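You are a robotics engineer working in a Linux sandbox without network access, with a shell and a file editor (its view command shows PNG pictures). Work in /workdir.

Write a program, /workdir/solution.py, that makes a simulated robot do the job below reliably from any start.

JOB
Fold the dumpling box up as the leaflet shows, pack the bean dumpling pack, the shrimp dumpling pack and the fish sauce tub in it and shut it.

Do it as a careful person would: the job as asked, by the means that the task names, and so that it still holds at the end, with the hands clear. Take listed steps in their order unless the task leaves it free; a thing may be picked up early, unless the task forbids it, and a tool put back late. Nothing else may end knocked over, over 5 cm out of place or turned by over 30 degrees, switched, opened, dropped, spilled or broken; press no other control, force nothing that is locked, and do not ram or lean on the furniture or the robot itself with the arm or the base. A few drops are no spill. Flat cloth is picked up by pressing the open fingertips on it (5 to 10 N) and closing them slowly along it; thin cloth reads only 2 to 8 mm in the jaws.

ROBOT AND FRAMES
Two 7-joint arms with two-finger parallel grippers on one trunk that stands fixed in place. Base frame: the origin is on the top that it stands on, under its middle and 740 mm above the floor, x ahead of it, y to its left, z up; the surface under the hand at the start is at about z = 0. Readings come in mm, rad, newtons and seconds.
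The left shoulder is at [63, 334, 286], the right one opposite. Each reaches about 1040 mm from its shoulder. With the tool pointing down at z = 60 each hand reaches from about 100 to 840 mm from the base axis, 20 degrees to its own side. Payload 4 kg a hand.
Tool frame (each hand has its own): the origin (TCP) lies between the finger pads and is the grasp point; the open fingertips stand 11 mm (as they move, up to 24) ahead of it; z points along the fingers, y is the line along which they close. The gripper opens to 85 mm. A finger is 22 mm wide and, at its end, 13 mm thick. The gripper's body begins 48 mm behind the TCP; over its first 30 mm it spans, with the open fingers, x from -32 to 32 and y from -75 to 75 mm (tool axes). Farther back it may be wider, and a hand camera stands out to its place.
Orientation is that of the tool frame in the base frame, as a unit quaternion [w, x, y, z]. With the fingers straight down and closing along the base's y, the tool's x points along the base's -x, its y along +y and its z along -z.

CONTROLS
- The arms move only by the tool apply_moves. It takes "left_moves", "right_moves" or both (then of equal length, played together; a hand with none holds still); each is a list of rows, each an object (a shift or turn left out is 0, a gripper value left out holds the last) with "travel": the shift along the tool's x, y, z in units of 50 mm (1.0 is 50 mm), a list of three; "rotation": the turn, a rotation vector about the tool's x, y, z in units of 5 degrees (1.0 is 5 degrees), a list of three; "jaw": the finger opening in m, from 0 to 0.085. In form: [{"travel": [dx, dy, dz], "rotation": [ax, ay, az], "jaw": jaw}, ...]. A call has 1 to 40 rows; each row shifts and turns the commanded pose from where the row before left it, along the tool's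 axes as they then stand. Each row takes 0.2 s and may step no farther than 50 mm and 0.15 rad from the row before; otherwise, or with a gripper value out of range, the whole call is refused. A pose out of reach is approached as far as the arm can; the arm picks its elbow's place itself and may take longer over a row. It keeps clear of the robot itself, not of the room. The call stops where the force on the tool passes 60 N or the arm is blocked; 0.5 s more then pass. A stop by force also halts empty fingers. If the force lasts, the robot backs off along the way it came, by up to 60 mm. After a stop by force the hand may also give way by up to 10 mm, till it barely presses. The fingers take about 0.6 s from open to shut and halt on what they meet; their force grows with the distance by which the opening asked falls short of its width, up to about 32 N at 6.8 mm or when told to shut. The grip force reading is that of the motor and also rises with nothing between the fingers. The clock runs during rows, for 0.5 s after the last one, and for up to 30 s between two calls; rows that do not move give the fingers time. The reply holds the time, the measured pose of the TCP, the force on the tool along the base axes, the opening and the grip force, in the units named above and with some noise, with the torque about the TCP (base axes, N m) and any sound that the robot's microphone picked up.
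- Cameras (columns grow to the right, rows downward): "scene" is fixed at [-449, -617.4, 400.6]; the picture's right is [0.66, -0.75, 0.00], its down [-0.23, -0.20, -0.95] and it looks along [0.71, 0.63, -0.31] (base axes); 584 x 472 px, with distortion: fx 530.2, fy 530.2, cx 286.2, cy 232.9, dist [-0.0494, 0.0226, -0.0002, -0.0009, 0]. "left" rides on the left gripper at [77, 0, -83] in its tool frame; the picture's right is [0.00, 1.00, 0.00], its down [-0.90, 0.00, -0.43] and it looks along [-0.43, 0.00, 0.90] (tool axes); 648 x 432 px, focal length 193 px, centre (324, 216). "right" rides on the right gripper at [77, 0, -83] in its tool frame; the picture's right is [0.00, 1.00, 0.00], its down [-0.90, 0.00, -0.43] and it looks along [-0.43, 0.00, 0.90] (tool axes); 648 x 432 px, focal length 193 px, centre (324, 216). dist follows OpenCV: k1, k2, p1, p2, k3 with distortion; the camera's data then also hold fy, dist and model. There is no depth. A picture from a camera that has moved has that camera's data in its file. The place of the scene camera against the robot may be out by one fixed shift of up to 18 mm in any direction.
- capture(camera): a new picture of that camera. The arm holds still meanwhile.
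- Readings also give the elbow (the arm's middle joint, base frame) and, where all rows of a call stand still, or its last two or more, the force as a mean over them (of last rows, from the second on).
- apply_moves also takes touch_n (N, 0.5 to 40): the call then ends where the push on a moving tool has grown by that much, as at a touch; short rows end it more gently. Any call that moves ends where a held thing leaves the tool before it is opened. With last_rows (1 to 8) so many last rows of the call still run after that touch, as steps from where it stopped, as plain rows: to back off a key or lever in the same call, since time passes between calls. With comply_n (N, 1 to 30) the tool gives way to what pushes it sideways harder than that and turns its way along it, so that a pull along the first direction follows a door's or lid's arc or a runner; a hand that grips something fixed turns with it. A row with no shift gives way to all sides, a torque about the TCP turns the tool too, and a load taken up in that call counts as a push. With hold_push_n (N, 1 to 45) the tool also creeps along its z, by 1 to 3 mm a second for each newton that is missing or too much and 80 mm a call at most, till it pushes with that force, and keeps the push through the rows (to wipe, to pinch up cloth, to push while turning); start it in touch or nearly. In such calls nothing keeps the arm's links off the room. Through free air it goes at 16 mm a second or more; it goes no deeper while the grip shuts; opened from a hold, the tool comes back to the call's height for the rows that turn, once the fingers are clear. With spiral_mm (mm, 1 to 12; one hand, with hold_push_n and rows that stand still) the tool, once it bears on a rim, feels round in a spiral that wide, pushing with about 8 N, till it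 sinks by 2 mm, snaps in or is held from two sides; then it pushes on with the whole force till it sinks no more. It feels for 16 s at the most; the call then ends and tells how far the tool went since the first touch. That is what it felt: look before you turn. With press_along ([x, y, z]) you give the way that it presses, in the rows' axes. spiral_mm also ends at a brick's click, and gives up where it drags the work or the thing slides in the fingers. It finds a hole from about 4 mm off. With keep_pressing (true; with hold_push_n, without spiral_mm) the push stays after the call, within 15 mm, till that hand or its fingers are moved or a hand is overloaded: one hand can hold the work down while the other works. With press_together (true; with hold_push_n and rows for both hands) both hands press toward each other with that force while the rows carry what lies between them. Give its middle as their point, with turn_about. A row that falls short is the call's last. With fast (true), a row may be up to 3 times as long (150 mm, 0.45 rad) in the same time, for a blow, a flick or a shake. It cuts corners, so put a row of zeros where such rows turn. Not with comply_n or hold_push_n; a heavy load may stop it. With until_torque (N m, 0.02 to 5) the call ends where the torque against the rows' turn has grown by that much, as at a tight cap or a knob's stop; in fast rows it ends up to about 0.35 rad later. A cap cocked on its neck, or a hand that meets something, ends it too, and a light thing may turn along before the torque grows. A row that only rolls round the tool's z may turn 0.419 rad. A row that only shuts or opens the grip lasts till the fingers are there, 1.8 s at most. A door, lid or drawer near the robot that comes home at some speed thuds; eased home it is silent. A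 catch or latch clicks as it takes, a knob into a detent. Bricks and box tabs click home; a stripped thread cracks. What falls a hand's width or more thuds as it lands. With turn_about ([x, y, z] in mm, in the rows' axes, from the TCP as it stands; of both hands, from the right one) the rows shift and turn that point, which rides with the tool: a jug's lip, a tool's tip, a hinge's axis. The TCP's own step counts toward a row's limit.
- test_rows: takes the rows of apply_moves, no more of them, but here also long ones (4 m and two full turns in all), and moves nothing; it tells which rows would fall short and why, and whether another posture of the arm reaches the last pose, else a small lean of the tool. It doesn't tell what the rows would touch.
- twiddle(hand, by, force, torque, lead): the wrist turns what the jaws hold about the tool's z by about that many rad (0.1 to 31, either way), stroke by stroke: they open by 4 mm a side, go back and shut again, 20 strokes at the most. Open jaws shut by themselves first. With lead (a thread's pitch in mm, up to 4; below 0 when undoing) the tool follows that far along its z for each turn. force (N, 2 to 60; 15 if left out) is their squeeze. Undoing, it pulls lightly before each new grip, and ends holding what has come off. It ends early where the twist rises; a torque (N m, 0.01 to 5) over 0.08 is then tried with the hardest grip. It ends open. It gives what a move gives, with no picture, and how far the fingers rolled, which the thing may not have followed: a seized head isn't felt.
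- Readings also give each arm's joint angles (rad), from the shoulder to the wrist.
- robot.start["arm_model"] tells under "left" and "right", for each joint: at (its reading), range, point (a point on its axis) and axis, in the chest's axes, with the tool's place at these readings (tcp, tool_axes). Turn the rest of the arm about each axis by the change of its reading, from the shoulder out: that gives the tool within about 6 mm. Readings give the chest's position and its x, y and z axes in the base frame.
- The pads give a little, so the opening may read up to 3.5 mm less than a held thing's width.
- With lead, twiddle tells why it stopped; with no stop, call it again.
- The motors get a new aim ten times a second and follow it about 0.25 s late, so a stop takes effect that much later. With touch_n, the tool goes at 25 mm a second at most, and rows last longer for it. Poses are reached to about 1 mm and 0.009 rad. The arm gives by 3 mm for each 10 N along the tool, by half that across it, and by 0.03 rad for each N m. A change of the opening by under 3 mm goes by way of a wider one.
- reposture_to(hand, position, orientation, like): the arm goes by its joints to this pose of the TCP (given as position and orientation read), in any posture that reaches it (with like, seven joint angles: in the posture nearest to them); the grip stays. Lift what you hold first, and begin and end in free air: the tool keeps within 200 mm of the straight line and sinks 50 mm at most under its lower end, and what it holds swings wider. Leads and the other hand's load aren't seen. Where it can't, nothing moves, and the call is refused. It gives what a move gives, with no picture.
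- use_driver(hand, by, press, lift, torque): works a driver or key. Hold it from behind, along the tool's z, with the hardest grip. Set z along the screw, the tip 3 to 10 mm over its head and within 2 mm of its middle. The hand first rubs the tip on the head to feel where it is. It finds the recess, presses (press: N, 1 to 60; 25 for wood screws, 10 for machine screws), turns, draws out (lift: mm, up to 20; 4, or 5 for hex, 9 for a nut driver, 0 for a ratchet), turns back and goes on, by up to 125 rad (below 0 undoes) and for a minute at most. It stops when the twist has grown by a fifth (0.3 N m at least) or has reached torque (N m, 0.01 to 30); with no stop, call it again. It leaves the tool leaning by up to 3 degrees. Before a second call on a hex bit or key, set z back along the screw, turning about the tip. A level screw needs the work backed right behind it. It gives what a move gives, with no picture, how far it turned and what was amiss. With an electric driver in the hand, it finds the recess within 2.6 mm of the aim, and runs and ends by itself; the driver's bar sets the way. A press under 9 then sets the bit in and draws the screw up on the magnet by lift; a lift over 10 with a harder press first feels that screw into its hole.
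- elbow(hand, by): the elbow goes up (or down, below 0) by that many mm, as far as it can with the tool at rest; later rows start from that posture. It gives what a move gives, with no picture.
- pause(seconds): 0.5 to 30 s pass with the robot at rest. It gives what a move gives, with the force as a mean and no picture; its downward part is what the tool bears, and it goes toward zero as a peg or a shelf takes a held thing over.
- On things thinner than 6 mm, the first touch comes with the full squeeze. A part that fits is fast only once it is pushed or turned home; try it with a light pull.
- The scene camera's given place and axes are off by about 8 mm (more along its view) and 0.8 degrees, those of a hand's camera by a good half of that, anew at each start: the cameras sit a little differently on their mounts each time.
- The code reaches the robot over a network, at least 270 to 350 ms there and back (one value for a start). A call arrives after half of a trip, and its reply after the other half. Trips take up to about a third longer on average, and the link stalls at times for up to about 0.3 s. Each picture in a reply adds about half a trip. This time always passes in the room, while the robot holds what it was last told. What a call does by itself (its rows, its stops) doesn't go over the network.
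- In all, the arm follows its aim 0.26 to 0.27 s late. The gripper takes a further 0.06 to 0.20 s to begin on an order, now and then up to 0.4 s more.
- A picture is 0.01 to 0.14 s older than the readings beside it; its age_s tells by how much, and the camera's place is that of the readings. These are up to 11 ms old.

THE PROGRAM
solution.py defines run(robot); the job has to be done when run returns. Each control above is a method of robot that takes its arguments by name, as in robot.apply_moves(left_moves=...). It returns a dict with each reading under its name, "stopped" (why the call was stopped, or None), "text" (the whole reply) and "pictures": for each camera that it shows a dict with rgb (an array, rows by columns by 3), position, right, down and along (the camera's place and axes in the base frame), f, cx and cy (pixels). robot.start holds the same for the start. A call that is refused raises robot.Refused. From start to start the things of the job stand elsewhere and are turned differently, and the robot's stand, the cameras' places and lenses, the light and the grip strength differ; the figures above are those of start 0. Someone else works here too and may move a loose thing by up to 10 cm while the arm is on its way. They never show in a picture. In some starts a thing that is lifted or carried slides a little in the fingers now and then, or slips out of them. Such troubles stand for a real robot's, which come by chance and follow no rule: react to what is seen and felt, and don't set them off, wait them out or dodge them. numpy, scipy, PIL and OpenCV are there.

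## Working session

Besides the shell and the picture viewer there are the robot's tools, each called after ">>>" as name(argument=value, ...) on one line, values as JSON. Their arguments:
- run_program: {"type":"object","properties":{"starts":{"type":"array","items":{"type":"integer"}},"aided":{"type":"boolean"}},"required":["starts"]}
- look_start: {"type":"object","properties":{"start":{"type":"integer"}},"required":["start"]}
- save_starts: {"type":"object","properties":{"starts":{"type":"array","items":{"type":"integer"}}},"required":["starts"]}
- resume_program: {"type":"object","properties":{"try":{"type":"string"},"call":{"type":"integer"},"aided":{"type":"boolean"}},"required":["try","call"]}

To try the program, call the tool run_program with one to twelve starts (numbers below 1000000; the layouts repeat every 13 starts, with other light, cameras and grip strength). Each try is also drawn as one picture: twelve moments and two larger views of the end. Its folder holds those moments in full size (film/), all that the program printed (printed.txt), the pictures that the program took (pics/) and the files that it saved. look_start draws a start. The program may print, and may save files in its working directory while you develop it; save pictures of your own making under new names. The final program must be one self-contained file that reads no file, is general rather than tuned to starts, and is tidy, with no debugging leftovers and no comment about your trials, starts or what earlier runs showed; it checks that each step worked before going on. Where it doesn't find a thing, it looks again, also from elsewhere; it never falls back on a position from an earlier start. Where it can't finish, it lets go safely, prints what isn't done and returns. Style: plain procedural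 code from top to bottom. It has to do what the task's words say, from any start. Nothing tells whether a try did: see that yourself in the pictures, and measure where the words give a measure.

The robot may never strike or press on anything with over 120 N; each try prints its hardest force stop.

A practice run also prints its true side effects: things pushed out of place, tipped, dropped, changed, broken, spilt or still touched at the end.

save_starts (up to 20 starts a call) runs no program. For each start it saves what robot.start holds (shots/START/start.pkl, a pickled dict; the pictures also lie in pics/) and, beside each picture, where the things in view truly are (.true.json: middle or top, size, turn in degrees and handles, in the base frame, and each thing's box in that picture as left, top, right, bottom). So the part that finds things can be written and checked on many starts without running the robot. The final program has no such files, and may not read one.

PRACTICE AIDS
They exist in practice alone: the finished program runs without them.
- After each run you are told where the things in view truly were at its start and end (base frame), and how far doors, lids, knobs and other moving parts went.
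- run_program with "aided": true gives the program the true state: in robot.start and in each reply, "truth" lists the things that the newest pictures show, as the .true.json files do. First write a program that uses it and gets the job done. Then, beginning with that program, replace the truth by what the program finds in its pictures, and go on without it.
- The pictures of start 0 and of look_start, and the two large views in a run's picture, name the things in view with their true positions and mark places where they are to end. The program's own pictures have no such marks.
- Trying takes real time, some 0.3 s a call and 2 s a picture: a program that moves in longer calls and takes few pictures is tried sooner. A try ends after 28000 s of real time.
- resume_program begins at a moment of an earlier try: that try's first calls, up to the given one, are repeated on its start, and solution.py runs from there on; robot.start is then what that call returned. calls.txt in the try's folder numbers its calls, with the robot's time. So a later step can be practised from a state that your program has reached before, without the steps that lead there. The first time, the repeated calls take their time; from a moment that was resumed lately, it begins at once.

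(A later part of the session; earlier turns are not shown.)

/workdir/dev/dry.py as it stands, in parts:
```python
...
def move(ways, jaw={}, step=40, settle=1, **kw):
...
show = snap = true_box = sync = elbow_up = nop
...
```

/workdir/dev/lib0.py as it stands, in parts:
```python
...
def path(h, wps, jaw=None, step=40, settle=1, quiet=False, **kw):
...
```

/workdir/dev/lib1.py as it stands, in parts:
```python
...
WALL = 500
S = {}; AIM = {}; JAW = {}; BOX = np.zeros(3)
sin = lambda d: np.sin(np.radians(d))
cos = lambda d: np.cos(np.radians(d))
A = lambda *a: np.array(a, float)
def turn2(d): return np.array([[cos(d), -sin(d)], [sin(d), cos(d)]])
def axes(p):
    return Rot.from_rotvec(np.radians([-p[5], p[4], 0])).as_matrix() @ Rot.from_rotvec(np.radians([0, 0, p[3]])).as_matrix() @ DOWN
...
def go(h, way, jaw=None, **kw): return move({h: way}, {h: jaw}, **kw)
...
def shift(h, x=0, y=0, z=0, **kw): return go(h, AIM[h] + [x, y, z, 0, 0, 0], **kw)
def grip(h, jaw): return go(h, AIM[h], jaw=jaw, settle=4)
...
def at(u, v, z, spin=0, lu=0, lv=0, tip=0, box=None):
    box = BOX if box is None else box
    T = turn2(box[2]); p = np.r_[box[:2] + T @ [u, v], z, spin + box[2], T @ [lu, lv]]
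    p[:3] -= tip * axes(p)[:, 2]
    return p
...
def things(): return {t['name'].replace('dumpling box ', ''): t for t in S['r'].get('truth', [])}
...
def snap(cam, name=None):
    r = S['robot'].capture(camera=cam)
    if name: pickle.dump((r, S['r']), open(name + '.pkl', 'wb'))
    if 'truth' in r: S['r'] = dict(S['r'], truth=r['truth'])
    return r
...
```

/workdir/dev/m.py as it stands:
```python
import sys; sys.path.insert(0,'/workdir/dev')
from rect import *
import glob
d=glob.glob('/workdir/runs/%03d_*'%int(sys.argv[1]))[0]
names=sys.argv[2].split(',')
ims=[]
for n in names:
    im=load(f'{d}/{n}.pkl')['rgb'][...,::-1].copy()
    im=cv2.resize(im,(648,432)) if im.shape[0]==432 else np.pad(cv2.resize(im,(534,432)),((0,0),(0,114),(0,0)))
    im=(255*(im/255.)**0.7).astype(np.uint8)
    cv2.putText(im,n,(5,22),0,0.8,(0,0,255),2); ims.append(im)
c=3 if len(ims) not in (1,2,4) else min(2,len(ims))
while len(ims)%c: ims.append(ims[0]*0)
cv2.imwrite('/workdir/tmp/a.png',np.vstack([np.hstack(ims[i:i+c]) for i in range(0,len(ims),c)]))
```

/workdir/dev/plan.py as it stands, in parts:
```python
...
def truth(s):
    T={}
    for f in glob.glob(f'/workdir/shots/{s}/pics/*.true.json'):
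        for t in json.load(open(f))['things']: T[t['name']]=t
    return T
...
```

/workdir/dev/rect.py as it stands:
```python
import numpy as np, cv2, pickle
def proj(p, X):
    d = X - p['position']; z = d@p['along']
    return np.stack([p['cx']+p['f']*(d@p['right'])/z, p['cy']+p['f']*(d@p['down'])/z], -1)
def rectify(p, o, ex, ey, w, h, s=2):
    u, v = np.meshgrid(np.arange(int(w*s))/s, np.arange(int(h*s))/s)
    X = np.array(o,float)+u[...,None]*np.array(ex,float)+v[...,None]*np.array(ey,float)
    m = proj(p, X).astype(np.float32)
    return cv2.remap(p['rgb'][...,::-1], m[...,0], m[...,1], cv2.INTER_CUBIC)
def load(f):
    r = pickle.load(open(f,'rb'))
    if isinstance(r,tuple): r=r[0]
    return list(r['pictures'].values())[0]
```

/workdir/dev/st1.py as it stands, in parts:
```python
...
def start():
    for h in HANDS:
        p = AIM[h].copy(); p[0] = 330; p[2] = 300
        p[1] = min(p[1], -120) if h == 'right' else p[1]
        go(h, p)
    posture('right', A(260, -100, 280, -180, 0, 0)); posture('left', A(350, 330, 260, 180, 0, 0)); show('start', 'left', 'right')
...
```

>>> resume_program(try="runs/026_start0", call=129, aided=true)

```text
start 0: the program ran to its end; ended at 399 s after 63 calls; force stops 0; side effects: none; picture: runs/035_start0/film.png
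truly, at the start (base frame, mm): dumpling box middle [168.0, 161.0, 1.0], turned -90.0 degrees; bean dumpling pack middle [183.0, -280.0, 9.0], turned 75.0 degrees; dumpling box inside top [172.0, 161.0, 2.0], turned -90.0 degrees; shrimp dumpling pack middle [122.0, -185.0, 9.0], turned 179.0 degrees; fish sauce tub middle [15.0, -201.0, 9.0], turned -102.0 degrees; dumpling box right lid wing middle [342.0, 58.0, 1.0], turned to 0.0 degrees (shut 90.0, open 0.0); leaflet middle [394.0, -228.0, 133.0], turned -89.0 degrees; dumpling box right back ear middle [254.0, 54.0, 1.0], turned to 0.0 degrees (shut 90.0, open 0.0); dumpling box lid middle [341.0, 161.0, 1.0], turned to -0.0 degrees (shut 90.0, open 0.0); dumpling box tuck flap middle [425.0, 162.0, 1.0], turned to -0.0 degrees (shut 90.0, open 0.0); dumpling box back wall middle [255.0, 161.0, 1.0], turned to -0.0 degrees (shut 90.0, open 0.0); dumpling box right outer wall middle [168.0, 41.0, 1.0], turned to -0.0 degrees (shut 90.0, open 0.0); dumpling box right wall top middle [168.0, 4.0, 1.0], turned to 0.0 degrees (shut 90.0, open 0.0); dumpling box right inner wall middle [168.0, -31.0, 1.0], turned to 0.0 degrees (shut 90.0, open 0.0); dumpling box left lid wing middle [342.0, 264.0, 1.0], turned to 0.0 degrees (shut 90.0, open 0.0); dumpling box left back ear middle [253.0, 268.0, 1.0], turned to 0.0 degrees (shut 90.0, open 0.0)
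truly, at the end (base frame, mm): dumpling box middle [429.0, 345.0, 1.0], turned -90.0 degrees; dumpling box inside top [433.0, 345.0, 2.0], turned -90.0 degrees; shrimp dumpling pack middle [122.0, -185.0, 9.0], turned 179.0 degrees; fish sauce tub middle [15.0, -201.0, 9.0], turned -102.0 degrees; dumpling box left wall top middle [429.0, 428.0, 69.0], turned to 85.8 degrees (shut 90.0, open 0.0); dumpling box left lid wing middle [493.0, 448.0, 122.0], turned to 1.1 degrees (shut 90.0, open 0.0); dumpling box right wall top middle [429.0, 261.0, 69.0], turned to 85.6 degrees (shut 90.0, open 0.0); dumpling box left inner wall middle [429.0, 425.0, 36.0], turned to 93.5 degrees (shut 90.0, open 0.0); dumpling box left outer wall middle [429.0, 431.0, 35.0], turned to 89.6 degrees (shut 90.0, open 0.0); dumpling box right inner wall middle [429.0, 264.0, 36.0], turned to 93.8 degrees (shut 90.0, open 0.0); dumpling box left front ear middle [399.0, 428.0, 34.0], turned to 89.5 degrees (shut 90.0, open 0.0); dumpling box lid middle [494.0, 345.0, 121.0], turned to 3.1 degrees (shut 90.0, open 0.0); dumpling box right outer wall middle [429.0, 258.0, 35.0], turned to 89.6 degrees (shut 90.0, open 0.0); dumpling box front wall middle [375.0, 345.0, 35.0], turned to 88.7 degrees (shut 90.0, open 0.0); dumpling box right lid wing middle [493.0, 241.0, 122.0], turned to 0.1 degrees (shut 90.0, open 0.0); dumpling box right back ear middle [463.0, 261.0, 36.0], turned to 89.5 degrees (shut 90.0, open 0.0)
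truly, parts that move: dumpling box right lid wing turns from 90 (shut) to 0 (open) degrees: 0 at the start, 0 to 0.2 on the way, 0.1 at the end; dumpling box right back ear turns from 90 (shut) to 0 (open) degrees: 0 at the start, 0 to 95.6 on the way, 89.5 at the end; dumpling box lid turns from 90 (shut) to 0 (open) degrees: -0 at the start, -0 to 3.1 on the way, 3.1 at the end; dumpling box tuck flap turns from 90 (shut) to 0 (open) degrees: -0 at the start, -0 to -0 on the way, -0 at the end; dumpling box back wall turns from 90 (shut) to 0 (open) degrees: -0 at the start, -0 to 90.1 on the way, 90.1 at the end; dumpling box right outer wall turns from 90 (shut) to 0 (open) degrees: -0 at the start, -1.5 to 90.4 on the way, 89.6 at the end; dumpling box right wall top turns from 90 (shut) to 0 (open) degrees: 0 at the start, 0 to 85.8 on the way, 85.6 at the end; dumpling box right inner wall turns from 90 (shut) to 0 (open) degrees: 0 at the start, 0 to 107 on the way, 93.8 at the end
-2.1 -81.5  40.5] e[2.3 0.5 9.7] F[-0.9 -7.7 11.2] g6.1 q[-0.5  0.9  1.6] 
left it t328 bw=90 fw=90 lbe=92 lfe=172 rbe=90 rfe=90 riw=94 row=90 ([445.0, 346.0, 1.0], 0.0, 0) | r [ -4.4 -82.1 120. ] e[ 0.  -0.1 -0.8] F[ 0.2 -0.5  0.3] g29.9 q[-0.5  0.8  1.7] 
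hold t344 bw=90 fw=89 lbe=92 lfe=172 llw=1 rbe=90 rfe=90 riw=94 row=90 rwt=86 ([446.0, 345.0, 1.0], 0.0, 0) | l [-51.3  59.3  52.9] e[-1.8  1.3  0.9] F[-2.8  0.7  4.4] g7.6 q[ 0.   2.2 -0.9] | r [-53.7 -54.7  50.6] e[-3.2  0.3 -1.4] F[-3.8 -2.6  0.8] g1.8 q[ 0.3  0.9 -2.4] 
tipped t356 bw=89 fw=90 lfe=104 rbe=90 rfe=90 riw=94 row=90 rwt=86 ([446.0, 344.0, 17.0], 0.0, 10) | r [-54.8 -65.9  55.1] e[-0.3  0.6 -1.1] F[-3.   0.9  0.8] g1.8 q[ 0.2  1.2 -2.3] 
under t361 bw=89 fw=90 lfe=104 rfe=90 riw=94 row=90 rwt=86 ([446.0, 343.0, 17.0], 0.0, 10) | l [-60.6 197.4  28.2] e[-0.7  0.1 -0.4] F[ 0.1 -0.6  0.1] g0.3 q[-0.6  2.3 -1. ] 
level t365 bw=88 fw=91 lbe=92 lfe=104 liw=2 low=24 lwt=3 rfe=90 riw=94 row=90 rwt=86 ([446.0, 346.0, 7.0], 0.0, 2) | l [-62.2 189.6  47.4] e[-2.3  1.2 -0.1] F[-3.5  0.3 -0.8] g0.3 q[-0.5  2.3 -1.1] | r [-54.8 -56.3  53.7] e[-3.3  0.7  1.7] F[-7.9 -2.9  3. ] g1.8 q[ 0.3  0.9 -2.4] 
 up t368 bw=90 fw=90 lbe=92 lfe=104 liw=-3 llw=1 low=62 lwt=-2 rfe=90 riw=94 row=90 rwt=86 ([446.0, 347.0, 7.0], 0.0, 1) | l [-59.7 149.8  97.8] e[-2.5  0.6  0.8] F[-3.   0.7 -1.6] g0.3 q[-0.3  2.4 -1.4] 
 up t370 bw=88 fw=91 lbe=92 lfe=104 liw=4 llw=1 low=84 lwt=5 rfe=90 riw=94 row=90 rwt=86 ([446.0, 346.0, 4.0], 0.0, 2) | l [-55.  103.3 122. ] e[-1.6 -0.5  1.2] F[0.2 0.1 0.1] g0.3 q[ 0.1  2.4 -2. ] 
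over t374 fw=89 lbe=97 lfe=104 liw=12 llw=1 low=90 lwt=72 rfe=90 riw=94 row=90 rwt=86 ([446.0, 343.0, 1.0], 0.0, 0) | l [ -6.3  45.8 101. ] e[-1.9  0.8  0.2] F[-0.5  0.2  1. ] g0.3 q[ 0.1  2.3 -2.2] 
squeezed t386 bw=90 fw=89 lbe=90 lfe=90 liw=108 llw=1 low=90 lwt=73 rfe=90 riw=94 row=90 rwt=86 ([446.0, 345.0, 2.0], 0.0, 0) | l [-5.4 82.5 50.4] e[-1.   0.5  1.6] F[-0.6  0.1  0.2] g6.4 q[-0.2  2.3 -2. ] 
slid t388 bw=90 fw=89 lbe=90 lfe=90 liw=94 llw=1 low=90 lwt=86 rfe=90 riw=94 row=90 rwt=86 ([446.0, 345.0, 1.0], 0.0, 0) | l [-4.2 82.5 38.4] e[0.2 0.5 7.6] F[-0.7 -2.  11.3] g6.4 q[-0.3  2.3 -2. ] 
left it t393 fw=89 lbe=90 lfe=90 liw=94 llw=1 low=90 lwt=86 rfe=90 riw=94 row=90 rwt=86 ([446.0, 345.0, 1.0], 0.0, 0) | l [ -4.9  83.1 123.3] e[-0.5  1.1  2.5] F[ 0.6 -0.6  0.2] g29.6 q[ 0.2  2.3 -2.2] 
free t398 fw=89 lfe=90 liw=94 llw=1 low=90 lwt=86 l=3 rbe=90 riw=94 row=90 rwt=86 ([429.0, 345.0, 1.0], 0.0, 0)
```

```bash
cd /workdir; python3 dev/m.py 35 right1,right2,right4,left4,a,b; head -8 runs/035_start0/printed.txt | cut -c1-250
```

```text
tipped t293 bw=87 fw=91 lbe=92 lfe=172 llw=1 low=10 l=1 rfe=103 ([442.0, 346.0, 17.0], -1.0, 10) | l [-53.1  68.2  56.7] e[-0.6  0.8  0.7] F[-0.5 -0.7  1.2] g7.6 q[-0.1  2.1 -0.7] 
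under t297 bw=87 fw=92 lbe=92 lfe=172 llw=1 low=9 rfe=103 row=-2 ([444.0, 347.0, 17.0], -1.0, 10) | r [ -58.8 -194.8   26.7] e[ 1.1 -0.7 -2.1] F[-0.2 -0.4 -0.5] g0.0 q[-0.4  1.6  1.1] 
level t301 bw=89 fw=90 lbe=92 lfe=172 llw=1 rbe=90 rfe=103 riw=3 row=29 rwt=4 ([445.0, 345.0, 2.0], 0.0, 1) | r [ -59.7 -185.1   47.1] e[ 0.2  0.1 -0.6] F[-0.4 -0.2 -0.3] g0.0 q[-0.4  1.6  1.2] | l [-51.3  59.1  52.9] e[-1.8  1.1  0.9] F[-2.1  0.8  3
 up t304 bw=90 fw=89 lbe=92 lfe=172 rbe=90 rfe=103 riw=2 row=62 rwt=2 ([446.0, 345.0, 1.0], 0.0, 0) | r [ -58.6 -147.7   94.8] e[-1.3  0.5 -2.2] F[-1.1  0.1 -1. ] g0.0 q[-0.5  1.4  1.4] 
 up t306 bw=90 fw=90 lbe=92 lfe=172 rbe=90 rfe=103 riw=5 row=83 rwt=6 ([445.0, 345.0, 1.0], 0.0, 0) | r [ -53.  -105.1  119. ] e[ 0.4 -1.3 -1.8] F[-0.5 -0.9  0.5] g0.0 q[-0.6  1.1  1.5] 
over t310 bw=90 fw=90 lbe=92 lfe=172 rbe=96 rfe=103 riw=10 row=90 ([445.0, 345.0, 1.0], 0.0, 0) | r [ -5.4 -44.8 100.1] e[-1.   0.2 -0.7] F[-0.6  0.6  0. ] g0.0 q[-0.6  0.6  1.8] 
squeezed t322 bw=90 fw=90 lbe=92 lfe=172 rbe=90 rfe=90 riw=107 row=90 ([445.0, 345.0, 1.0], 0.0, 0) | r [ -3.7 -82.4  49.1] e[ 0.7 -0.4  0.3] F[ 0.1 -2.   0.8] g6.1 q[-0.5  0.9  1.6] 
slid t324 bw=90 fw=90 lbe=92 lfe=172 rbe=90 rfe=90 riw=94 row=90 ([446.0, 346.0, 1.0], 0.0, 0) | r [ -2.1 -81.5  40.5] e[2.3 0.5 9.7] F[-0.9 -7.7 11.2] g6.1 q[-0.5  0.9  1.6] 
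```

View /workdir/tmp/a.png

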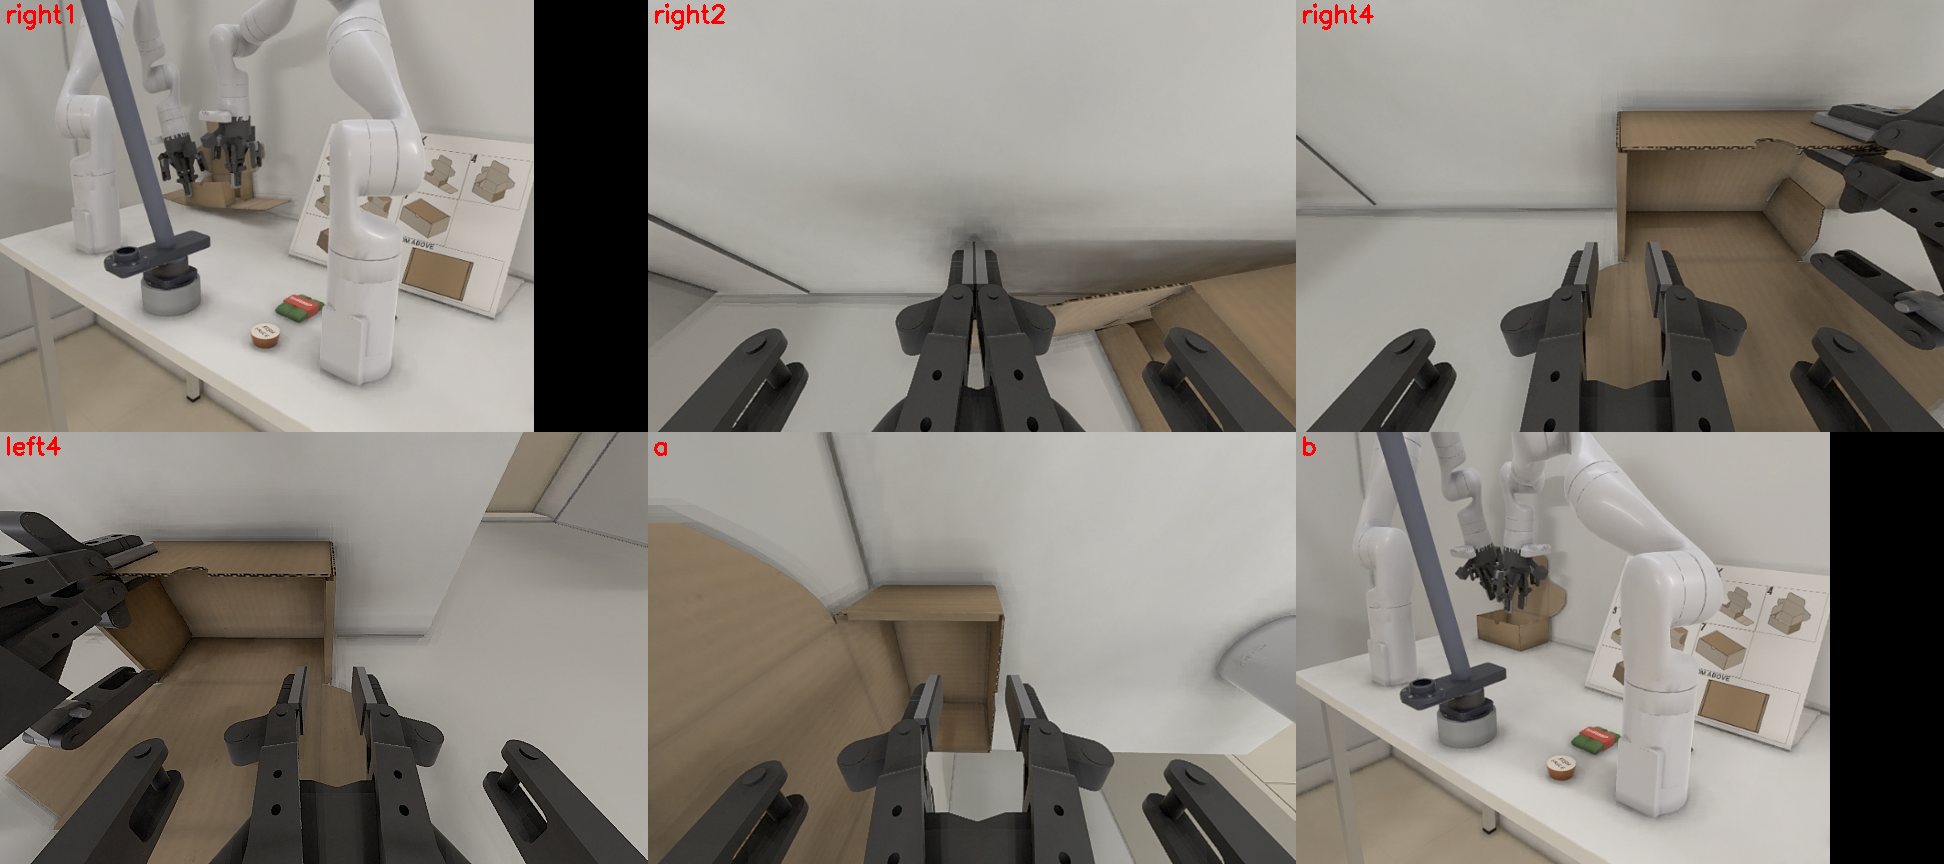

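```bash
cd /workdir; cat dev/plan.py | head -40; cat dev/rect.py; ls tmp | head -50; ls shots | head -30; python3 - <<'P'
import json
for t in json.load(open('/workdir/shots/0/pics/000_scene.true.json')) if __import__('os').path.exists('/workdir/shots/0/pics/000_scene.true.json') else []: print(t)
P
```

```text
import json, numpy as np, cv2, glob
def truth(s):
    T={}
    for f in glob.glob(f'/workdir/shots/{s}/pics/*.true.json'):
        for t in json.load(open(f))['things']: T[t['name']]=t
    return T
half=[(-121.5,0),(-121.5,107),(-110,131),(-55,131),(-53.5,86),(-53.5,225.5),(53.5,225.5),(53.5,86),(55,131),(110,131),(121.5,107),(121.5,78),(135,110),(165,138),(190,138),(226,80),(226,72),(288,72),(288,0)]
OUT=np.array(half+[(u,-v) for u,v in half[::-1]])
def draw(s,sc=0.42):
    T=truth(s); W,H=int(1100*sc),int(700*sc)
    im=np.full((H,W,3),255,np.uint8)
    P=lambda p:np.round(np.stack([(550-np.array(p)[...,1])*sc,(560-np.array(p)[...,0])*sc],-1)).astype(np.int32)
    for x in range(-100,600,100): cv2.line(im,tuple(P((x,600))),tuple(P((x,-600))),(225,225,225))
    for y in range(-500,600,100): cv2.line(im,tuple(P((-200,y))),tuple(P((600,y))),(225,225,225))
    for c,r in (((60,330),50),((60,-330),50),((-10,0),50)): cv2.circle(im,tuple(P(c)),int(r*sc),(90,90,90),-1)
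    def R(a): a=np.radians(a); return np.array([[np.cos(a),-np.sin(a)],[np.sin(a),np.cos(a)]])
    for n,t in T.items():
        if n=='dumpling box': cv2.polylines(im,[P(OUT@R(t['yaw']+90).T+t['centre'][:2])],True,(30,80,140),1)
        elif 'size' in t and 'centre' in t:
            a,b=t['size'][:2]; q=np.array([(a,b),(a,-b),(-a,-b),(-a,b)])/2
            cv2.polylines(im,[P(q@R(t['yaw']).T+t['centre'][:2])],True,(0,140,0) if 'pack' in n else (200,0,0),1)
    cv2.putText(im,str(s),(5,20),0,0.7,(0,0,255),2)
    return im
if __name__=='__main__':
    ims=[draw(s) for s in range(13)]+[draw(0)*0]*2
    cv2.imwrite('/workdir/tmp/a.png',np.vstack([np.hstack(ims[i:i+3]) for i in range(0,15,3)]))
import numpy as np, cv2, pickle
def proj(p, X):
    d = X - p['position']; z = d@p['along']
    return np.stack([p['cx']+p['f']*(d@p['right'])/z, p['cy']+p['f']*(d@p['down'])/z], -1)
def rectify(p, o, ex, ey, w, h, s=2):
    u, v = np.meshgrid(np.arange(int(w*s))/s, np.arange(int(h*s))/s)
    X = np.array(o,float)+u[...,None]*np.array(ex,float)+v[...,None]*np.array(ey,float)
    m = proj(p, X).astype(np.float32)
    return cv2.remap(p['rgb'][...,::-1], m[...,0], m[...,1], cv2.INTER_CUBIC)
def load(f):
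    r = pickle.load(open(f,'rb'))
    if isinstance(r,tuple): r=r[0]
    return list(r['pictures'].values())[0]
a.png
b.png
left_0.png
left_1.png
right_0.png
right_1.png
scene_0.png
scene_1.png
tri.py
0
1
10
11
12
2
3
4
5
6
7
8
9
time_s
things
```

```bash
cd /workdir; python3 - <<'P'
import json,glob,sys
sys.path.insert(0,'dev')
from rect import *
from plan import *
T=truth(0)
for n in ('bean dumpling pack','shrimp dumpling pack','fish sauce tub','dumpling box inside','dumpling box lid','dumpling box left lid wing','dumpling box tuck flap','leaflet'): print(T.get(n))
ims=[]
for s in (0,6):
    st=pickle.load(open(f'shots/{s}/start.pkl','rb')); b=truth(s)['dumpling box']; a=np.radians(b['yaw']+90)
    ex=np.array([np.cos(a),np.sin(a),0]); ey=np.array([-np.sin(a),np.cos(a),0])
    im=rectify(st['pictures']['left'],np.array(b['centre'])+300*ex+170*ey,-ey,-ex,340,230,2.5)
    for u in range(100,300,20): cv2.line(im,(0,int((300-u)*2.5)),(15,int((300-u)*2.5)),(0,0,255))
    ims.append(im)
cv2.imwrite('tmp/a.png',np.hstack(ims))
P
ls runs/*/*.pkl | head -40
```

```text
{'name': 'bean dumpling pack', 'centre': [183.0, -280.0, 9.0], 'size': [70.0, 54.0, 18.0], 'yaw': 75.0, 'tilt': 0, 'foot_top_z': [0.0, 18.0], 'box': [44, 0, 116, 55]}
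{'name': 'shrimp dumpling pack', 'centre': [122.0, -185.0, 9.0], 'size': [70.0, 54.0, 18.0], 'yaw': 179.0, 'tilt': 0, 'foot_top_z': [0.0, 18.0]}
{'name': 'fish sauce tub', 'centre': [15.0, -201.0, 9.0], 'size': [44.0, 44.0, 18.0], 'yaw': -102.0, 'tilt': 0, 'foot_top_z': [0.0, 18.0]}
{'name': 'dumpling box inside', 'top': [172.0, 161.0, 2.0], 'size': [132.0, 81.0], 'yaw': -90.0}
{'name': 'dumpling box lid', 'centre': [341.0, 161.0, 1.0], 'moves': 'turns', 'axis': [0.0, -1.0, 0.0], 'pivot': [289.0, 161.0, 1.0], 'now': -0.0, 'shut_open': [90.0, 0.0], 'box': [351, 116, 455, 182]}
{'name': 'dumpling box left lid wing', 'centre': [342.0, 264.0, 1.0], 'handles': [[351.0, 291.0, 1.0]], 'moves': 'turns', 'axis': [1.0, 0.0, 0.0], 'pivot': [340.0, 239.0, 1.0], 'now': 0.0, 'shut_open': [90.0, 0.0], 'box': [439, 118, 483, 179]}
{'name': 'dumpling box tuck flap', 'centre': [425.0, 162.0, 1.0], 'handles': [[448.0, 162.0, 1.0]], 'moves': 'turns', 'axis': [0.0, -1.0, 0.0], 'pivot': [394.0, 162.0, 1.0], 'now': -0.0, 'shut_open': [90.0, 0.0], 'box': [352, 182, 435, 213]}
{'name': 'leaflet', 'centre': [394.0, -228.0, 133.0], 'size': [420.0, 193.0, 265.0], 'yaw': -89.0, 'tilt': 0, 'foot_top_z': [0.0, 265.0], 'box': [0, 119, 298, 362]}
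runs/002_start0/a.pkl
runs/003_start0/a.pkl
runs/003_start0/b.pkl
runs/003_start0/c.pkl
runs/003_start0/d.pkl
runs/003_start0/e.pkl
runs/003_start0/f.pkl
runs/003_start0/g.pkl
runs/003_start0/h.pkl
runs/003_start0/i.pkl
runs/003_start0/j.pkl
runs/003_start0/k.pkl
runs/003_start0/l.pkl
runs/004_start0/a.pkl
runs/004_start0/b.pkl
runs/004_start0/c.pkl
runs/004_start0/d.pkl
runs/004_start0/e.pkl
runs/004_start0/f.pkl
runs/004_start0/g.pkl
runs/005_start0/a1.pkl
runs/005_start0/a2.pkl
runs/005_start0/a3.pkl
runs/005_start0/a4.pkl
runs/005_start0/b1.pkl
runs/005_start0/b2.pkl
runs/005_start0/b3.pkl
runs/005_start0/b4.pkl
runs/005_start0/c1.pkl
runs/005_start0/c2.pkl
runs/005_start0/c3.pkl
runs/005_start0/c4.pkl
runs/006_start0/a1.pkl
runs/006_start0/a2.pkl
runs/006_start0/a3.pkl
runs/006_start0/a4.pkl
runs/006_start0/b1.pkl
runs/006_start0/b2.pkl
runs/006_start0/b3.pkl
runs/006_start0/b4.pkl
```

View /workdir/tmp/a.png

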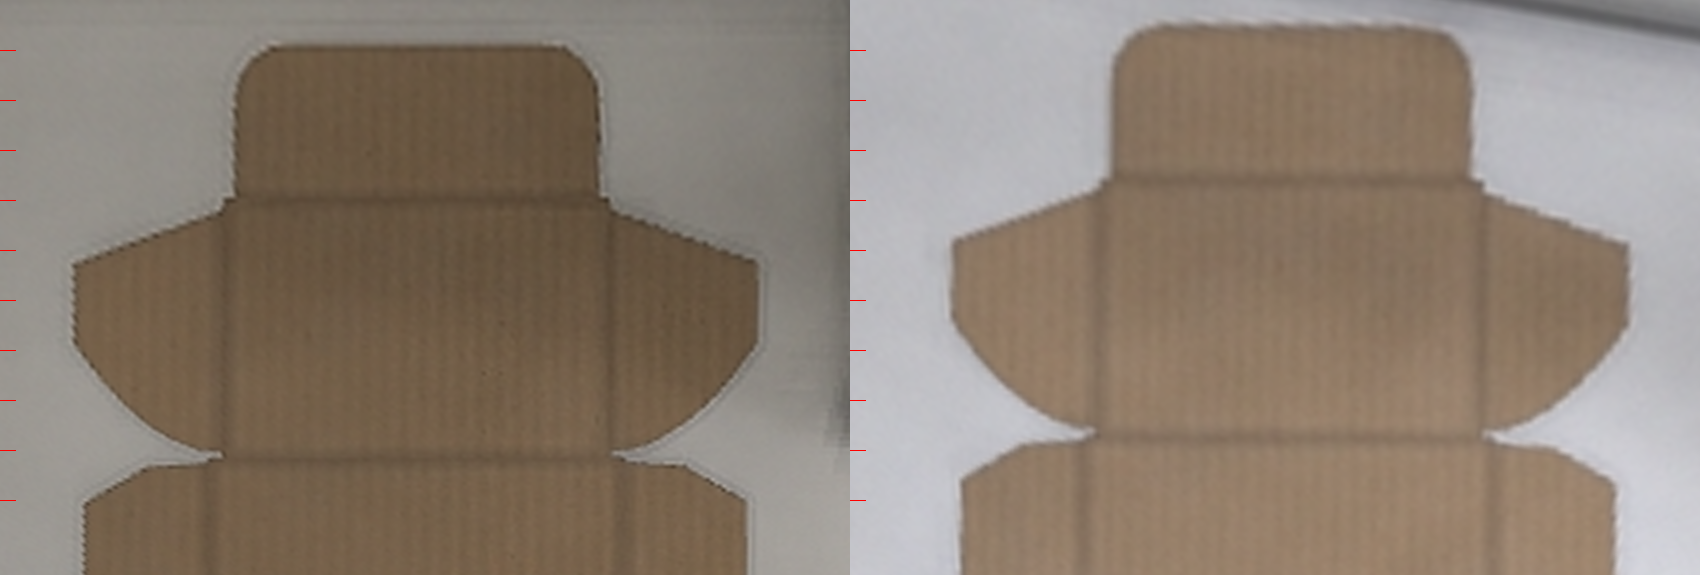

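```bash
cd /workdir; python3 - <<'P'
import sys; sys.path.insert(0,'dev')
from plan import *
import pickle
for s in range(13):
    T=truth(s); o=[]
    for n in ('bean dumpling pack','shrimp dumpling pack','fish sauce tub'):
        t=T.get(n)
        if t: c=np.array(t['centre']); o.append('%s(%d,%d,%d,%d) dR%d dL%d'%(n[0],*c,t['yaw'],np.hypot(*(c[:2]-[60,-330])),np.hypot(*(c[:2]-[60,330]))))
    st=pickle.load(open(f'shots/{s}/start.pkl','rb'))
    print(s,*o,T['leaflet']['centre'],T['leaflet']['yaw'],np.round(st['left_position']),np.round(st['right_position']), [n for n in T if 'dumpling' not in n and n not in('leaflet','fish sauce tub')])
P
python3 dev/plan.py
```

```text
0 b(183,-280,9,75) dR132 dL622 s(122,-185,9,179) dR157 dL518 f(15,-201,9,-102) dR136 dL532 [394.0, -228.0, 133.0] -89.0 [374.  40. 254.] [ 354. -293.  338.] []
1 b(178,-255,9,60) dR139 dL596 s(78,-226,9,120) dR105 dL556 f(164,-104,9,-105) dR248 dL446 [355.0, -289.0, 133.0] -95.0 [427. 172. 271.] [ 404. -220.  341.] []
2 b(114,-64,9,-71) dR271 dL397 s(121,-166,9,-157) dR174 dL499 f(9,-230,9,-99) dR112 dL562 [343.0, -206.0, 133.0] -90.0 [323. 194. 286.] [ 361. -106.  341.] []
3 b(168,-77,9,36) dR275 dL421 s(79,-206,9,-174) dR125 dL536 f(215,63,11,164) dR422 dL308 [371.0, -208.0, 133.0] -92.0 [421. 464. 290.] [376.  12. 282.] []
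4 b(43,-212,9,77) dR119 dL542 s(182,-133,9,-177) dR231 dL478 f(148,-301,9,4) dR92 dL637 [362.0, -221.0, 133.0] -85.0 [373.  47. 332.] [ 323. -328.  259.] ['cross slat']
5 b(21,-162,9,168) dR172 dL493 s(146,-169,9,118) dR182 dL506 f(162,-319,9,122) dR102 dL656 [379.0, -280.0, 133.0] -95.0 [372.  56. 270.] [ 380. -258.  329.] []
6 b(177,-291,9,169) dR123 dL631 s(179,-102,9,48) dR257 dL448 f(183,-201,9,3) dR178 dL545 [380.0, -280.0, 133.0] -92.0 [361. 106. 341.] [ 390. -243.  341.] []
7 b(34,-218,9,121) dR114 dL548 s(172,-230,9,-20) dR150 dL571 f(198,-25,9,-121) dR334 dL380 [355.0, -297.0, 133.0] -93.0 [428. 168. 292.] [ 430. -162.  312.] []
8 b(161,-211,9,97) dR156 dL550 s(18,-190,9,109) dR146 dL521 f(140,-99,9,84) dR244 dL436 [387.0, -250.0, 133.0] -93.0 [407. 214. 341.] [ 430. -163.  333.] []
9 b(8,-183,9,-171) dR155 dL515 s(190,-103,9,21) dR261 dL452 f(102,-209,9,138) dR128 dL540 [370.0, -218.0, 133.0] -92.0 [407. 214. 341.] [ 411. -206.  341.] []
10 b(27,-220,9,-80) dR114 dL550 s(147,-188,9,92) dR166 dL525 f(236,-163,9,120) dR242 dL523 [397.0, -276.0, 133.0] -90.0 [359. 112. 341.] [ 406. -215.  332.] []
11 b(66,-217,9,157) dR113 dL547 s(113,-58,9,48) dR277 dL391 f(206,-122,9,9) dR254 dL474 [394.0, -143.0, 133.0] -91.0 [433. 329. 326.] [373. -47. 257.] []
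12 b(156,-285,9,-176) dR106 dL622 s(110,-155,9,-179) dR182 dL487 f(203,-127,9,0) dR248 dL478 [387.0, -228.0, 133.0] -89.0 [368.  79. 329.] [ 400. -227.  341.] []
```

View /workdir/tmp/a.png

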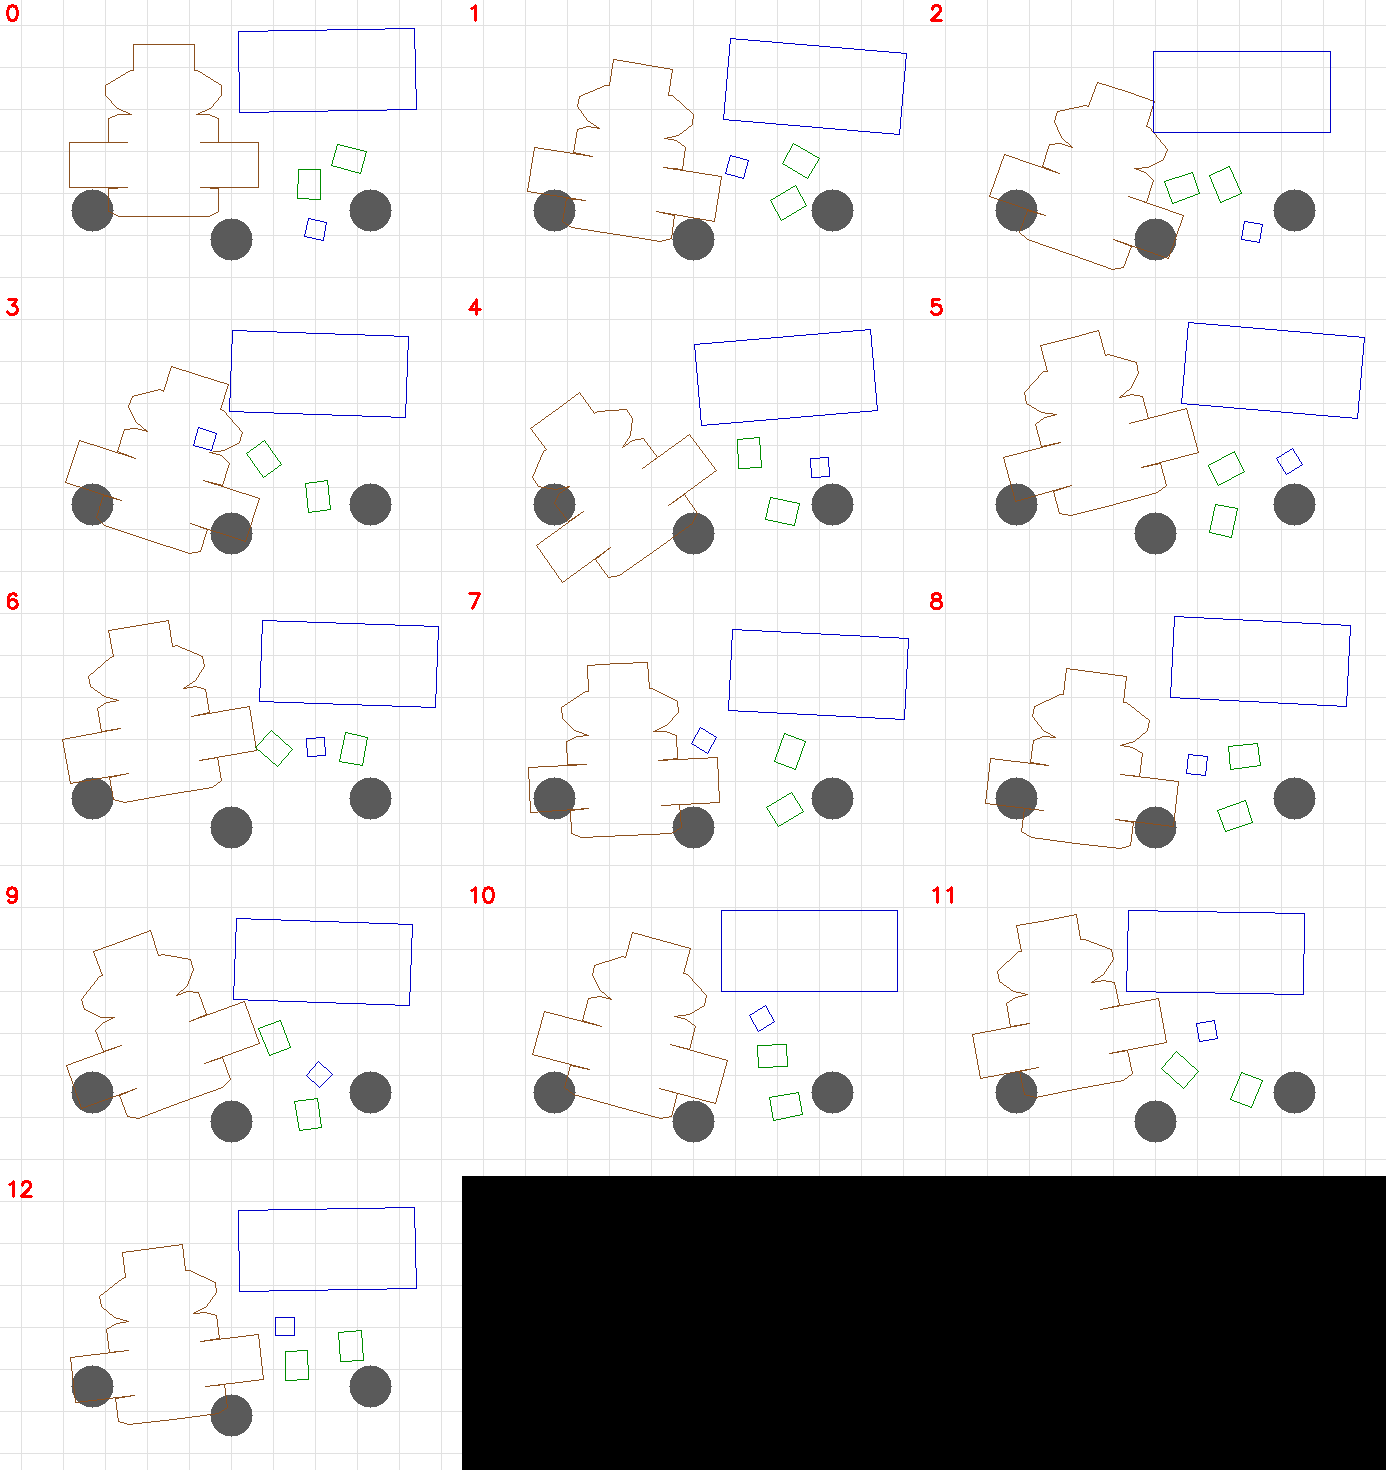

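```bash
cd /workdir; cat > dev/st4.py <<'E'

def hand_cloud(j):
    a = 24 - 13 * (j / 85) ** 2.3
    P = [(x, y * (j / 2 + t), z) for x in (-11, 11) for y in (-1, 1) for t in (0, 13) for z in (a, a - 15, a - 30)]
    P += [(x, y * w, z) for x in (-20, 20) for y in (-1, 1) for w, z in ((j / 2 + 30, -25), (75, -50), (75, -80))]
    P += [(x, y, z) for x in (60, 97) for y in (-20, 20) for z in (-68, -115)] + [(78, y, z) for y in (-46, 0, 46) for z in (-160, -195)]
    P += [(r * cos(t), r * sin(t), z) for r, z in ((34, -50), (40, -100), (45, -150), (45, -200), (50, -250), (55, -310)) for t in range(0, 360, 30)]
    return np.array(P)
def room_for(p, others, j=80):
    P = hand_cloud(j) @ axes(p).T + p[:3]
    gaps = [np.hypot(P[:, 0] - 60, P[:, 1] + 330) - np.interp(P[:, 2], [170, 230], [50, 70]),
            np.hypot(P[:, 0] + 10, P[:, 1]) - 50, np.maximum(np.hypot(np.maximum(P[:, 0] - 30, 0), P[:, 1]) - 40, P[:, 2] - 120),
            np.max([P[:, 1] - LEAF[1], (LEAF[0] + P[:, 2] * 0.577 - P[:, 0]) * 0.866, P[:, 2] - 265], axis=0)]
    for x, y, yaw, a, b in others:
        q = np.abs((P[:, :2] - [x, y]) @ turn2(yaw)) - [a / 2, b / 2]
        gaps.append(np.maximum(q.max(1), P[:, 2] - 18) + 10)
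    return np.min(gaps)
def grasps(item, others):
    x, y, yaw, a, b = item; found = []
    for spin in (range(-75, 270, 15) if a == b else [(yaw + k + 80) % 360 - 80 for k in (0, 180)]):
        for lean in (8, 14, 20, 26, 32):
            p = at(0, 0, 3 + 11 * sin(lean), 0, -lean, 0, tip=24 - 13 * (b / 85) ** 2.3, box=A(x, y, spin))
            w = p[:3] - 310 * axes(p)[:, 2] - [60, 330, 286]; az = np.degrees(np.arctan2(w[1], w[0]))
            if 5 < spin - az < 355 and 280 < np.linalg.norm(w) < 715:
                gap = room_for(p, others); found.append((min(gap, 30) - 0.6 * lean, gap, lean, p))
    return sorted(found, key=lambda f: -f[0])
LEAF = [297, -18]
SIZES = {'bean dumpling pack': (70, 54), 'shrimp dumpling pack': (70, 54), 'fish sauce tub': (44, 44)}
def park():
    go('right', [A(300, 150, 330, AIM['right'][3], 0, 0), A(300, -200, 330, -180, 0, 0), A(300, -560, 330, -180, 0, 0)])
def pack(name, level):
    h = 'left'
    go(h, [A(300, 160, 200, 180, 0, 0), A(190, -80, 200, 90, 0, 0)], jaw=80); snap(h)
    T = {n: (*t['centre'][:2], t['yaw'], *SIZES[n]) for n, t in things().items() if n in SIZES}
    item = T.pop(name); _, gap, lean, p = grasps(item, T.values())[0]; print(name, item, gap, lean, p)
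    above = p - np.r_[110 * axes(p)[:, 2], 0, 0, 0]
    go(h, above); go(h, p, step=20); grip(h, item[4] - 5); show('grasp', h)
    go(h, [above, A(190, -80, 200, 100, 0, 0), A(300, 160, 200, 240, 0, 0)])
    lean = min(lean, 12)
    drop = lambda z: at(0, 0, z + 11 * sin(lean), 0, -lean, 0, tip=24 - 13 * (item[4] / 85) ** 2.3, box=A(BOX[0] + 2, BOX[1], 350))
    go(h, [drop(150) - [50, 0, 0, 0, 0, 0], drop(110), drop(level + 22)], settle=2)
    go(h, drop(level), step=5, touch_n=3); show('down', h)
    grip(h, item[4] + 12); shift(h, z=110); snap(h, name[0]); print(things().get(name))
E
cat > dev/st5.py <<'E'

def take(h):
    s = 1 if h == 'left' else -1
    P = lambda back: at(-53.5, s * 52, 50, 270 * s, 0, 32 * s, tip=24 + back)
    go(h, P(80), jaw=30); go(h, P(0), settle=2); grip(h, 0); show('take', h)
def slide(h, off):
    d = WALL - 54 - off - BOX[0]; shift(h, x=d, step=15); BOX[0] += d
def leave(h):
    grip(h, 30); go(h, AIM[h] - np.r_[80 * axes(AIM[h])[:, 2], 0, 0, 0])
def wing(h):
    s = 1 if h == 'left' else -1; spin = 360 if s > 0 else 0
    def P(w, away=0, z=104):
        n = A(cos(w), s * sin(w), 0); lean = (np.interp(w, [60, 180], [-6, -25]), s * 25); R = axes(at(0, 0, 0, spin, *lean))
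        q = A(53.5, s * 77.5, z) + 42 * A(-sin(w), s * cos(w), 0) + n * (1 + away + 11 * abs(R[:, 0] @ n) + 13 * abs(R[:, 1] @ n))
        return at(*q, spin, *lean, tip=24)
    go(h, [at(-40, s * 190, 200, spin), P(0, 12, 170) + [0, s * 50, 0, 0, 0, 0], P(0, 12) + [0, s * 30, 0, 0, 0, 0]], jaw=0)
    go(h, [P(0, 10)] + [P(w) for w in range(10, 91, 10)], step=10); show('half', h)
    go(h, [P(w) for w in range(100, 181, 10)] + [P(180, -3)], step=10, settle=3); show('flat', h)
    go(h, [P(w, 4) for w in (160, 140, 120, 100)] + [P(90, 30), P(90, 40, 160)], step=20); show('wing', h)
def on_lid(a, l, t=0, d=0, off=0):
    return A(53.5, 68) + l * A(-sin(a), cos(a)) + d * A(-sin(a + t), cos(a + t)) + off * A(cos(a + t), sin(a + t))
def corner(q, v, face, spin, lu, lv):
    p = at(q[0], v, q[1], spin, lu, lv, tip=24); R = axes(p); n = A(cos(face), 0, sin(face))
    p[:3] += (11 * np.sign(R[:, 0] @ n) * R[:, 0] + 13 * np.sign(R[:, 1] @ n) * R[:, 1]) * [1, 0, 1]
    return p
def tuck():
    h = 'right'
    def G(a, t, back=0):
        q = on_lid(a, 104.5, t, 32); return at(q[0], -20, q[1], -270, -(a + t), 0, tip=24 + back)
    go(h, [at(-30, -120, 280, -135), G(0, 10, 60)], jaw=44); go(h, G(0, 10), settle=2); grip(h, 0); show('tuck pinch', h)
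    go(h, [G(-t / 12, t) for t in range(15, 66, 5)], step=10, settle=2); show('bent', h)
    go(h, [G(0, t) for t in (50, 40, 28)]); grip(h, 30); go(h, G(0, 28, 55)); show('rest', h)
    P = lambda a, t, off=1: corner(on_lid(a, 104.5, t, 48, off), -20, a + t, -270, np.interp(t, [25, 105], [-8, -22]), 0)
    go(h, P(0, 25, 15) + [0, 0, 40, 0, 0, 0], jaw=0); go(h, P(0, 25, 15))
    for a, t in ((3, 30), (8, 40), (10, 55), (8, 70), (4, 85), (0, 95), (0, 105)):
        go(h, P(a, t), step=8, settle=0)
        if t in (55, 85, 105): show('tuck %d %d' % (a, t), h)
    go(h, [P(0, 80, 5), P(0, 55, 15), P(0, 55, 15) + [-60, -60, 30, 0, 0, 0]], step=20); show('tucked', h)
def shut():
    Lid = lambda a, off=1, l=82: corner(on_lid(a, l, off=off), 20, min(a, 85), 360, np.interp(a, [0, 40], [-2, -8]), 20)
    Stop = lambda u: corner(A(u, 32), 10, 170, -45, -38, -38)
    Tuck = lambda a, t, d=50, off=1: corner(on_lid(a, 104.5, t, d, off), -30, a + t, -270, -8, -20)
    go('right', [at(-130, -60, 130, -45, -20, -20), Stop(-75) + [0, 0, 20, 0, 0, 0], Stop(-57)], jaw=0)
    go('left', [at(0, 170, 220, 360), Lid(0, 14) + [0, 30, 60, 0, 0, 0], Lid(0, 14)], jaw=0); show('ready', 'left', 'right')
    L, R = [], []; x0 = BOX[0]
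    for a in np.linspace(0, 50, 11):
        BOX[0] = np.interp(a, [10, 50], [x0, WALL - 54]); L.append(Lid(a)); R.append(Stop(np.interp(a, [0, 45, 50], [-54.5, -54.5, -51])))
    move({'left': L, 'right': R}, step=8, settle=2); show('lid', 'left', 'right'); snap('scene', 's1')
    go('right', [Stop(-125), at(-150, -60, 120, -135, -15, -20), Tuck(50, 55, off=30), Tuck(50, 55, off=8)])
    go('right', [Tuck(50, t) for t in range(60, 113, 13)], step=8, settle=2); show('tuck in', 'left', 'right')
    steps = ((53, 112, 50), (56, 112, 46), (60, 110, 40), (64, 108, 34))
    move({'left': [Lid(a) for a, t, d in steps], 'right': [Tuck(a, t, d) for a, t, d in steps]}, step=5, settle=2); show('entered', 'left', 'right'); snap('scene', 's2')
    shift('right', x=-50, y=-30, z=10)
    go('left', [Lid(a) for a in (70, 76, 82, 88, 91)], step=6, settle=3); show('down', 'left')
    shift('left', z=60); show('up', 'left'); S['r'] = S['robot'].pause(seconds=10); show('later'); snap('scene', 's3'); snap('left', 's4')
E
python3 - <<'P'
import sys; sys.path.insert(0,'/workdir/dev')
from plan import truth
exec(open('/workdir/dev/lib1.py').read()); exec(open('/workdir/dev/st4.py').read())
for s in range(13):
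    T=truth(s); l=T['leaflet']; LEAF[:]=l['centre'][0]-100, l['centre'][1]+210
    I={n:(*T[n]['centre'][:2],T[n]['yaw'],*SIZES[n]) for n in SIZES}; o=[]
    for n in SIZES:
        it=I.pop(n); g=grasps(it,I.values())
        o.append('%s gap%.0f lean%d spin%.0f'%(n[0],g[0][1],g[0][2],g[0][3][3]) if g else 'none')
    print(s,o)
P
python3 dev/dry.py "BOX[:]=446,345,0; LEAF[:]=285,67; S['robot']=type('R',(),{'pause':lambda s,seconds:0})(); AIM.update(left=A(330,480,200,360,0,0), right=A(300,150,330,-180,0,0)); take('right'); slide('right',70); wing('left'); take('left'); leave('right'); wing('right'); tuck(); slide('left',50); leave('left'); shut()"
```

```text
0 ['b gap30 lean14 spin255', 's gap36 lean8 spin179', 'f gap36 lean8 spin-75']
1 ['b gap20 lean8 spin240', 's gap22 lean14 spin-60', 'f gap38 lean8 spin0']
2 ['b gap35 lean8 spin109', 's gap51 lean8 spin203', 'f gap29 lean8 spin-45']
3 ['b gap36 lean8 spin36', 's gap9 lean20 spin186', 'f gap53 lean8 spin-15']
4 ['b gap36 lean8 spin257', 's gap64 lean8 spin3', 'f gap28 lean14 spin180']
5 ['b gap35 lean8 spin168', 's gap38 lean8 spin118', 'f gap34 lean14 spin165']
6 ['b gap24 lean8 spin169', 's gap38 lean8 spin48', 'f gap47 lean8 spin-60']
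7 ['b gap32 lean8 spin-59', 's gap17 lean8 spin160', 'f gap52 lean8 spin-60']
8 ['b gap24 lean32 spin277', 's gap26 lean8 spin-71', 'f gap34 lean8 spin45']
9 ['b gap30 lean8 spin9', 's gap51 lean8 spin21', 'f gap40 lean8 spin-75']
10 ['b gap32 lean8 spin-80', 's gap24 lean8 spin272', 'f gap40 lean8 spin-15']
11 ['b gap8 lean32 spin-23', 's gap-9 lean8 spin48', 'f gap39 lean8 spin-60']
12 ['b gap40 lean14 spin184', 's gap56 lean8 spin181', 'f gap36 lean8 spin-60']
['st5.py:5'] {'r-leaf': 1}
['st5.py:16'] {'r-leaf': 1}
['st5.py:17'] {'r-leaf': 7}
['st5.py:30'] {'r-far': -46}
['st5.py:30'] {'r-far': -41}
['st5.py:30'] {'r-far': -29}
['st5.py:31'] {'r-col': -39, 'r-far': -26}
['st5.py:32'] {'r-col': -34}
['st5.py:32'] {'r-far': 10}
['st5.py:34'] {'r-wall': 12, 'r-far': -60}
['st5.py:34'] {'r-wall': 12, 'r-far': -57}
['st5.py:36'] {'r-far': -42}
['st5.py:36'] {'r-far': -27}
['st5.py:36'] {'r-far': -13}
['st5.py:36'] {'r-far': 0}
['st5.py:36'] {'r-far': 8}
['st5.py:38'] {'r-far': -20}
['st5.py:44'] {'l-wall': -14}
['st5.py:48'] {'l-wall': -10}
```

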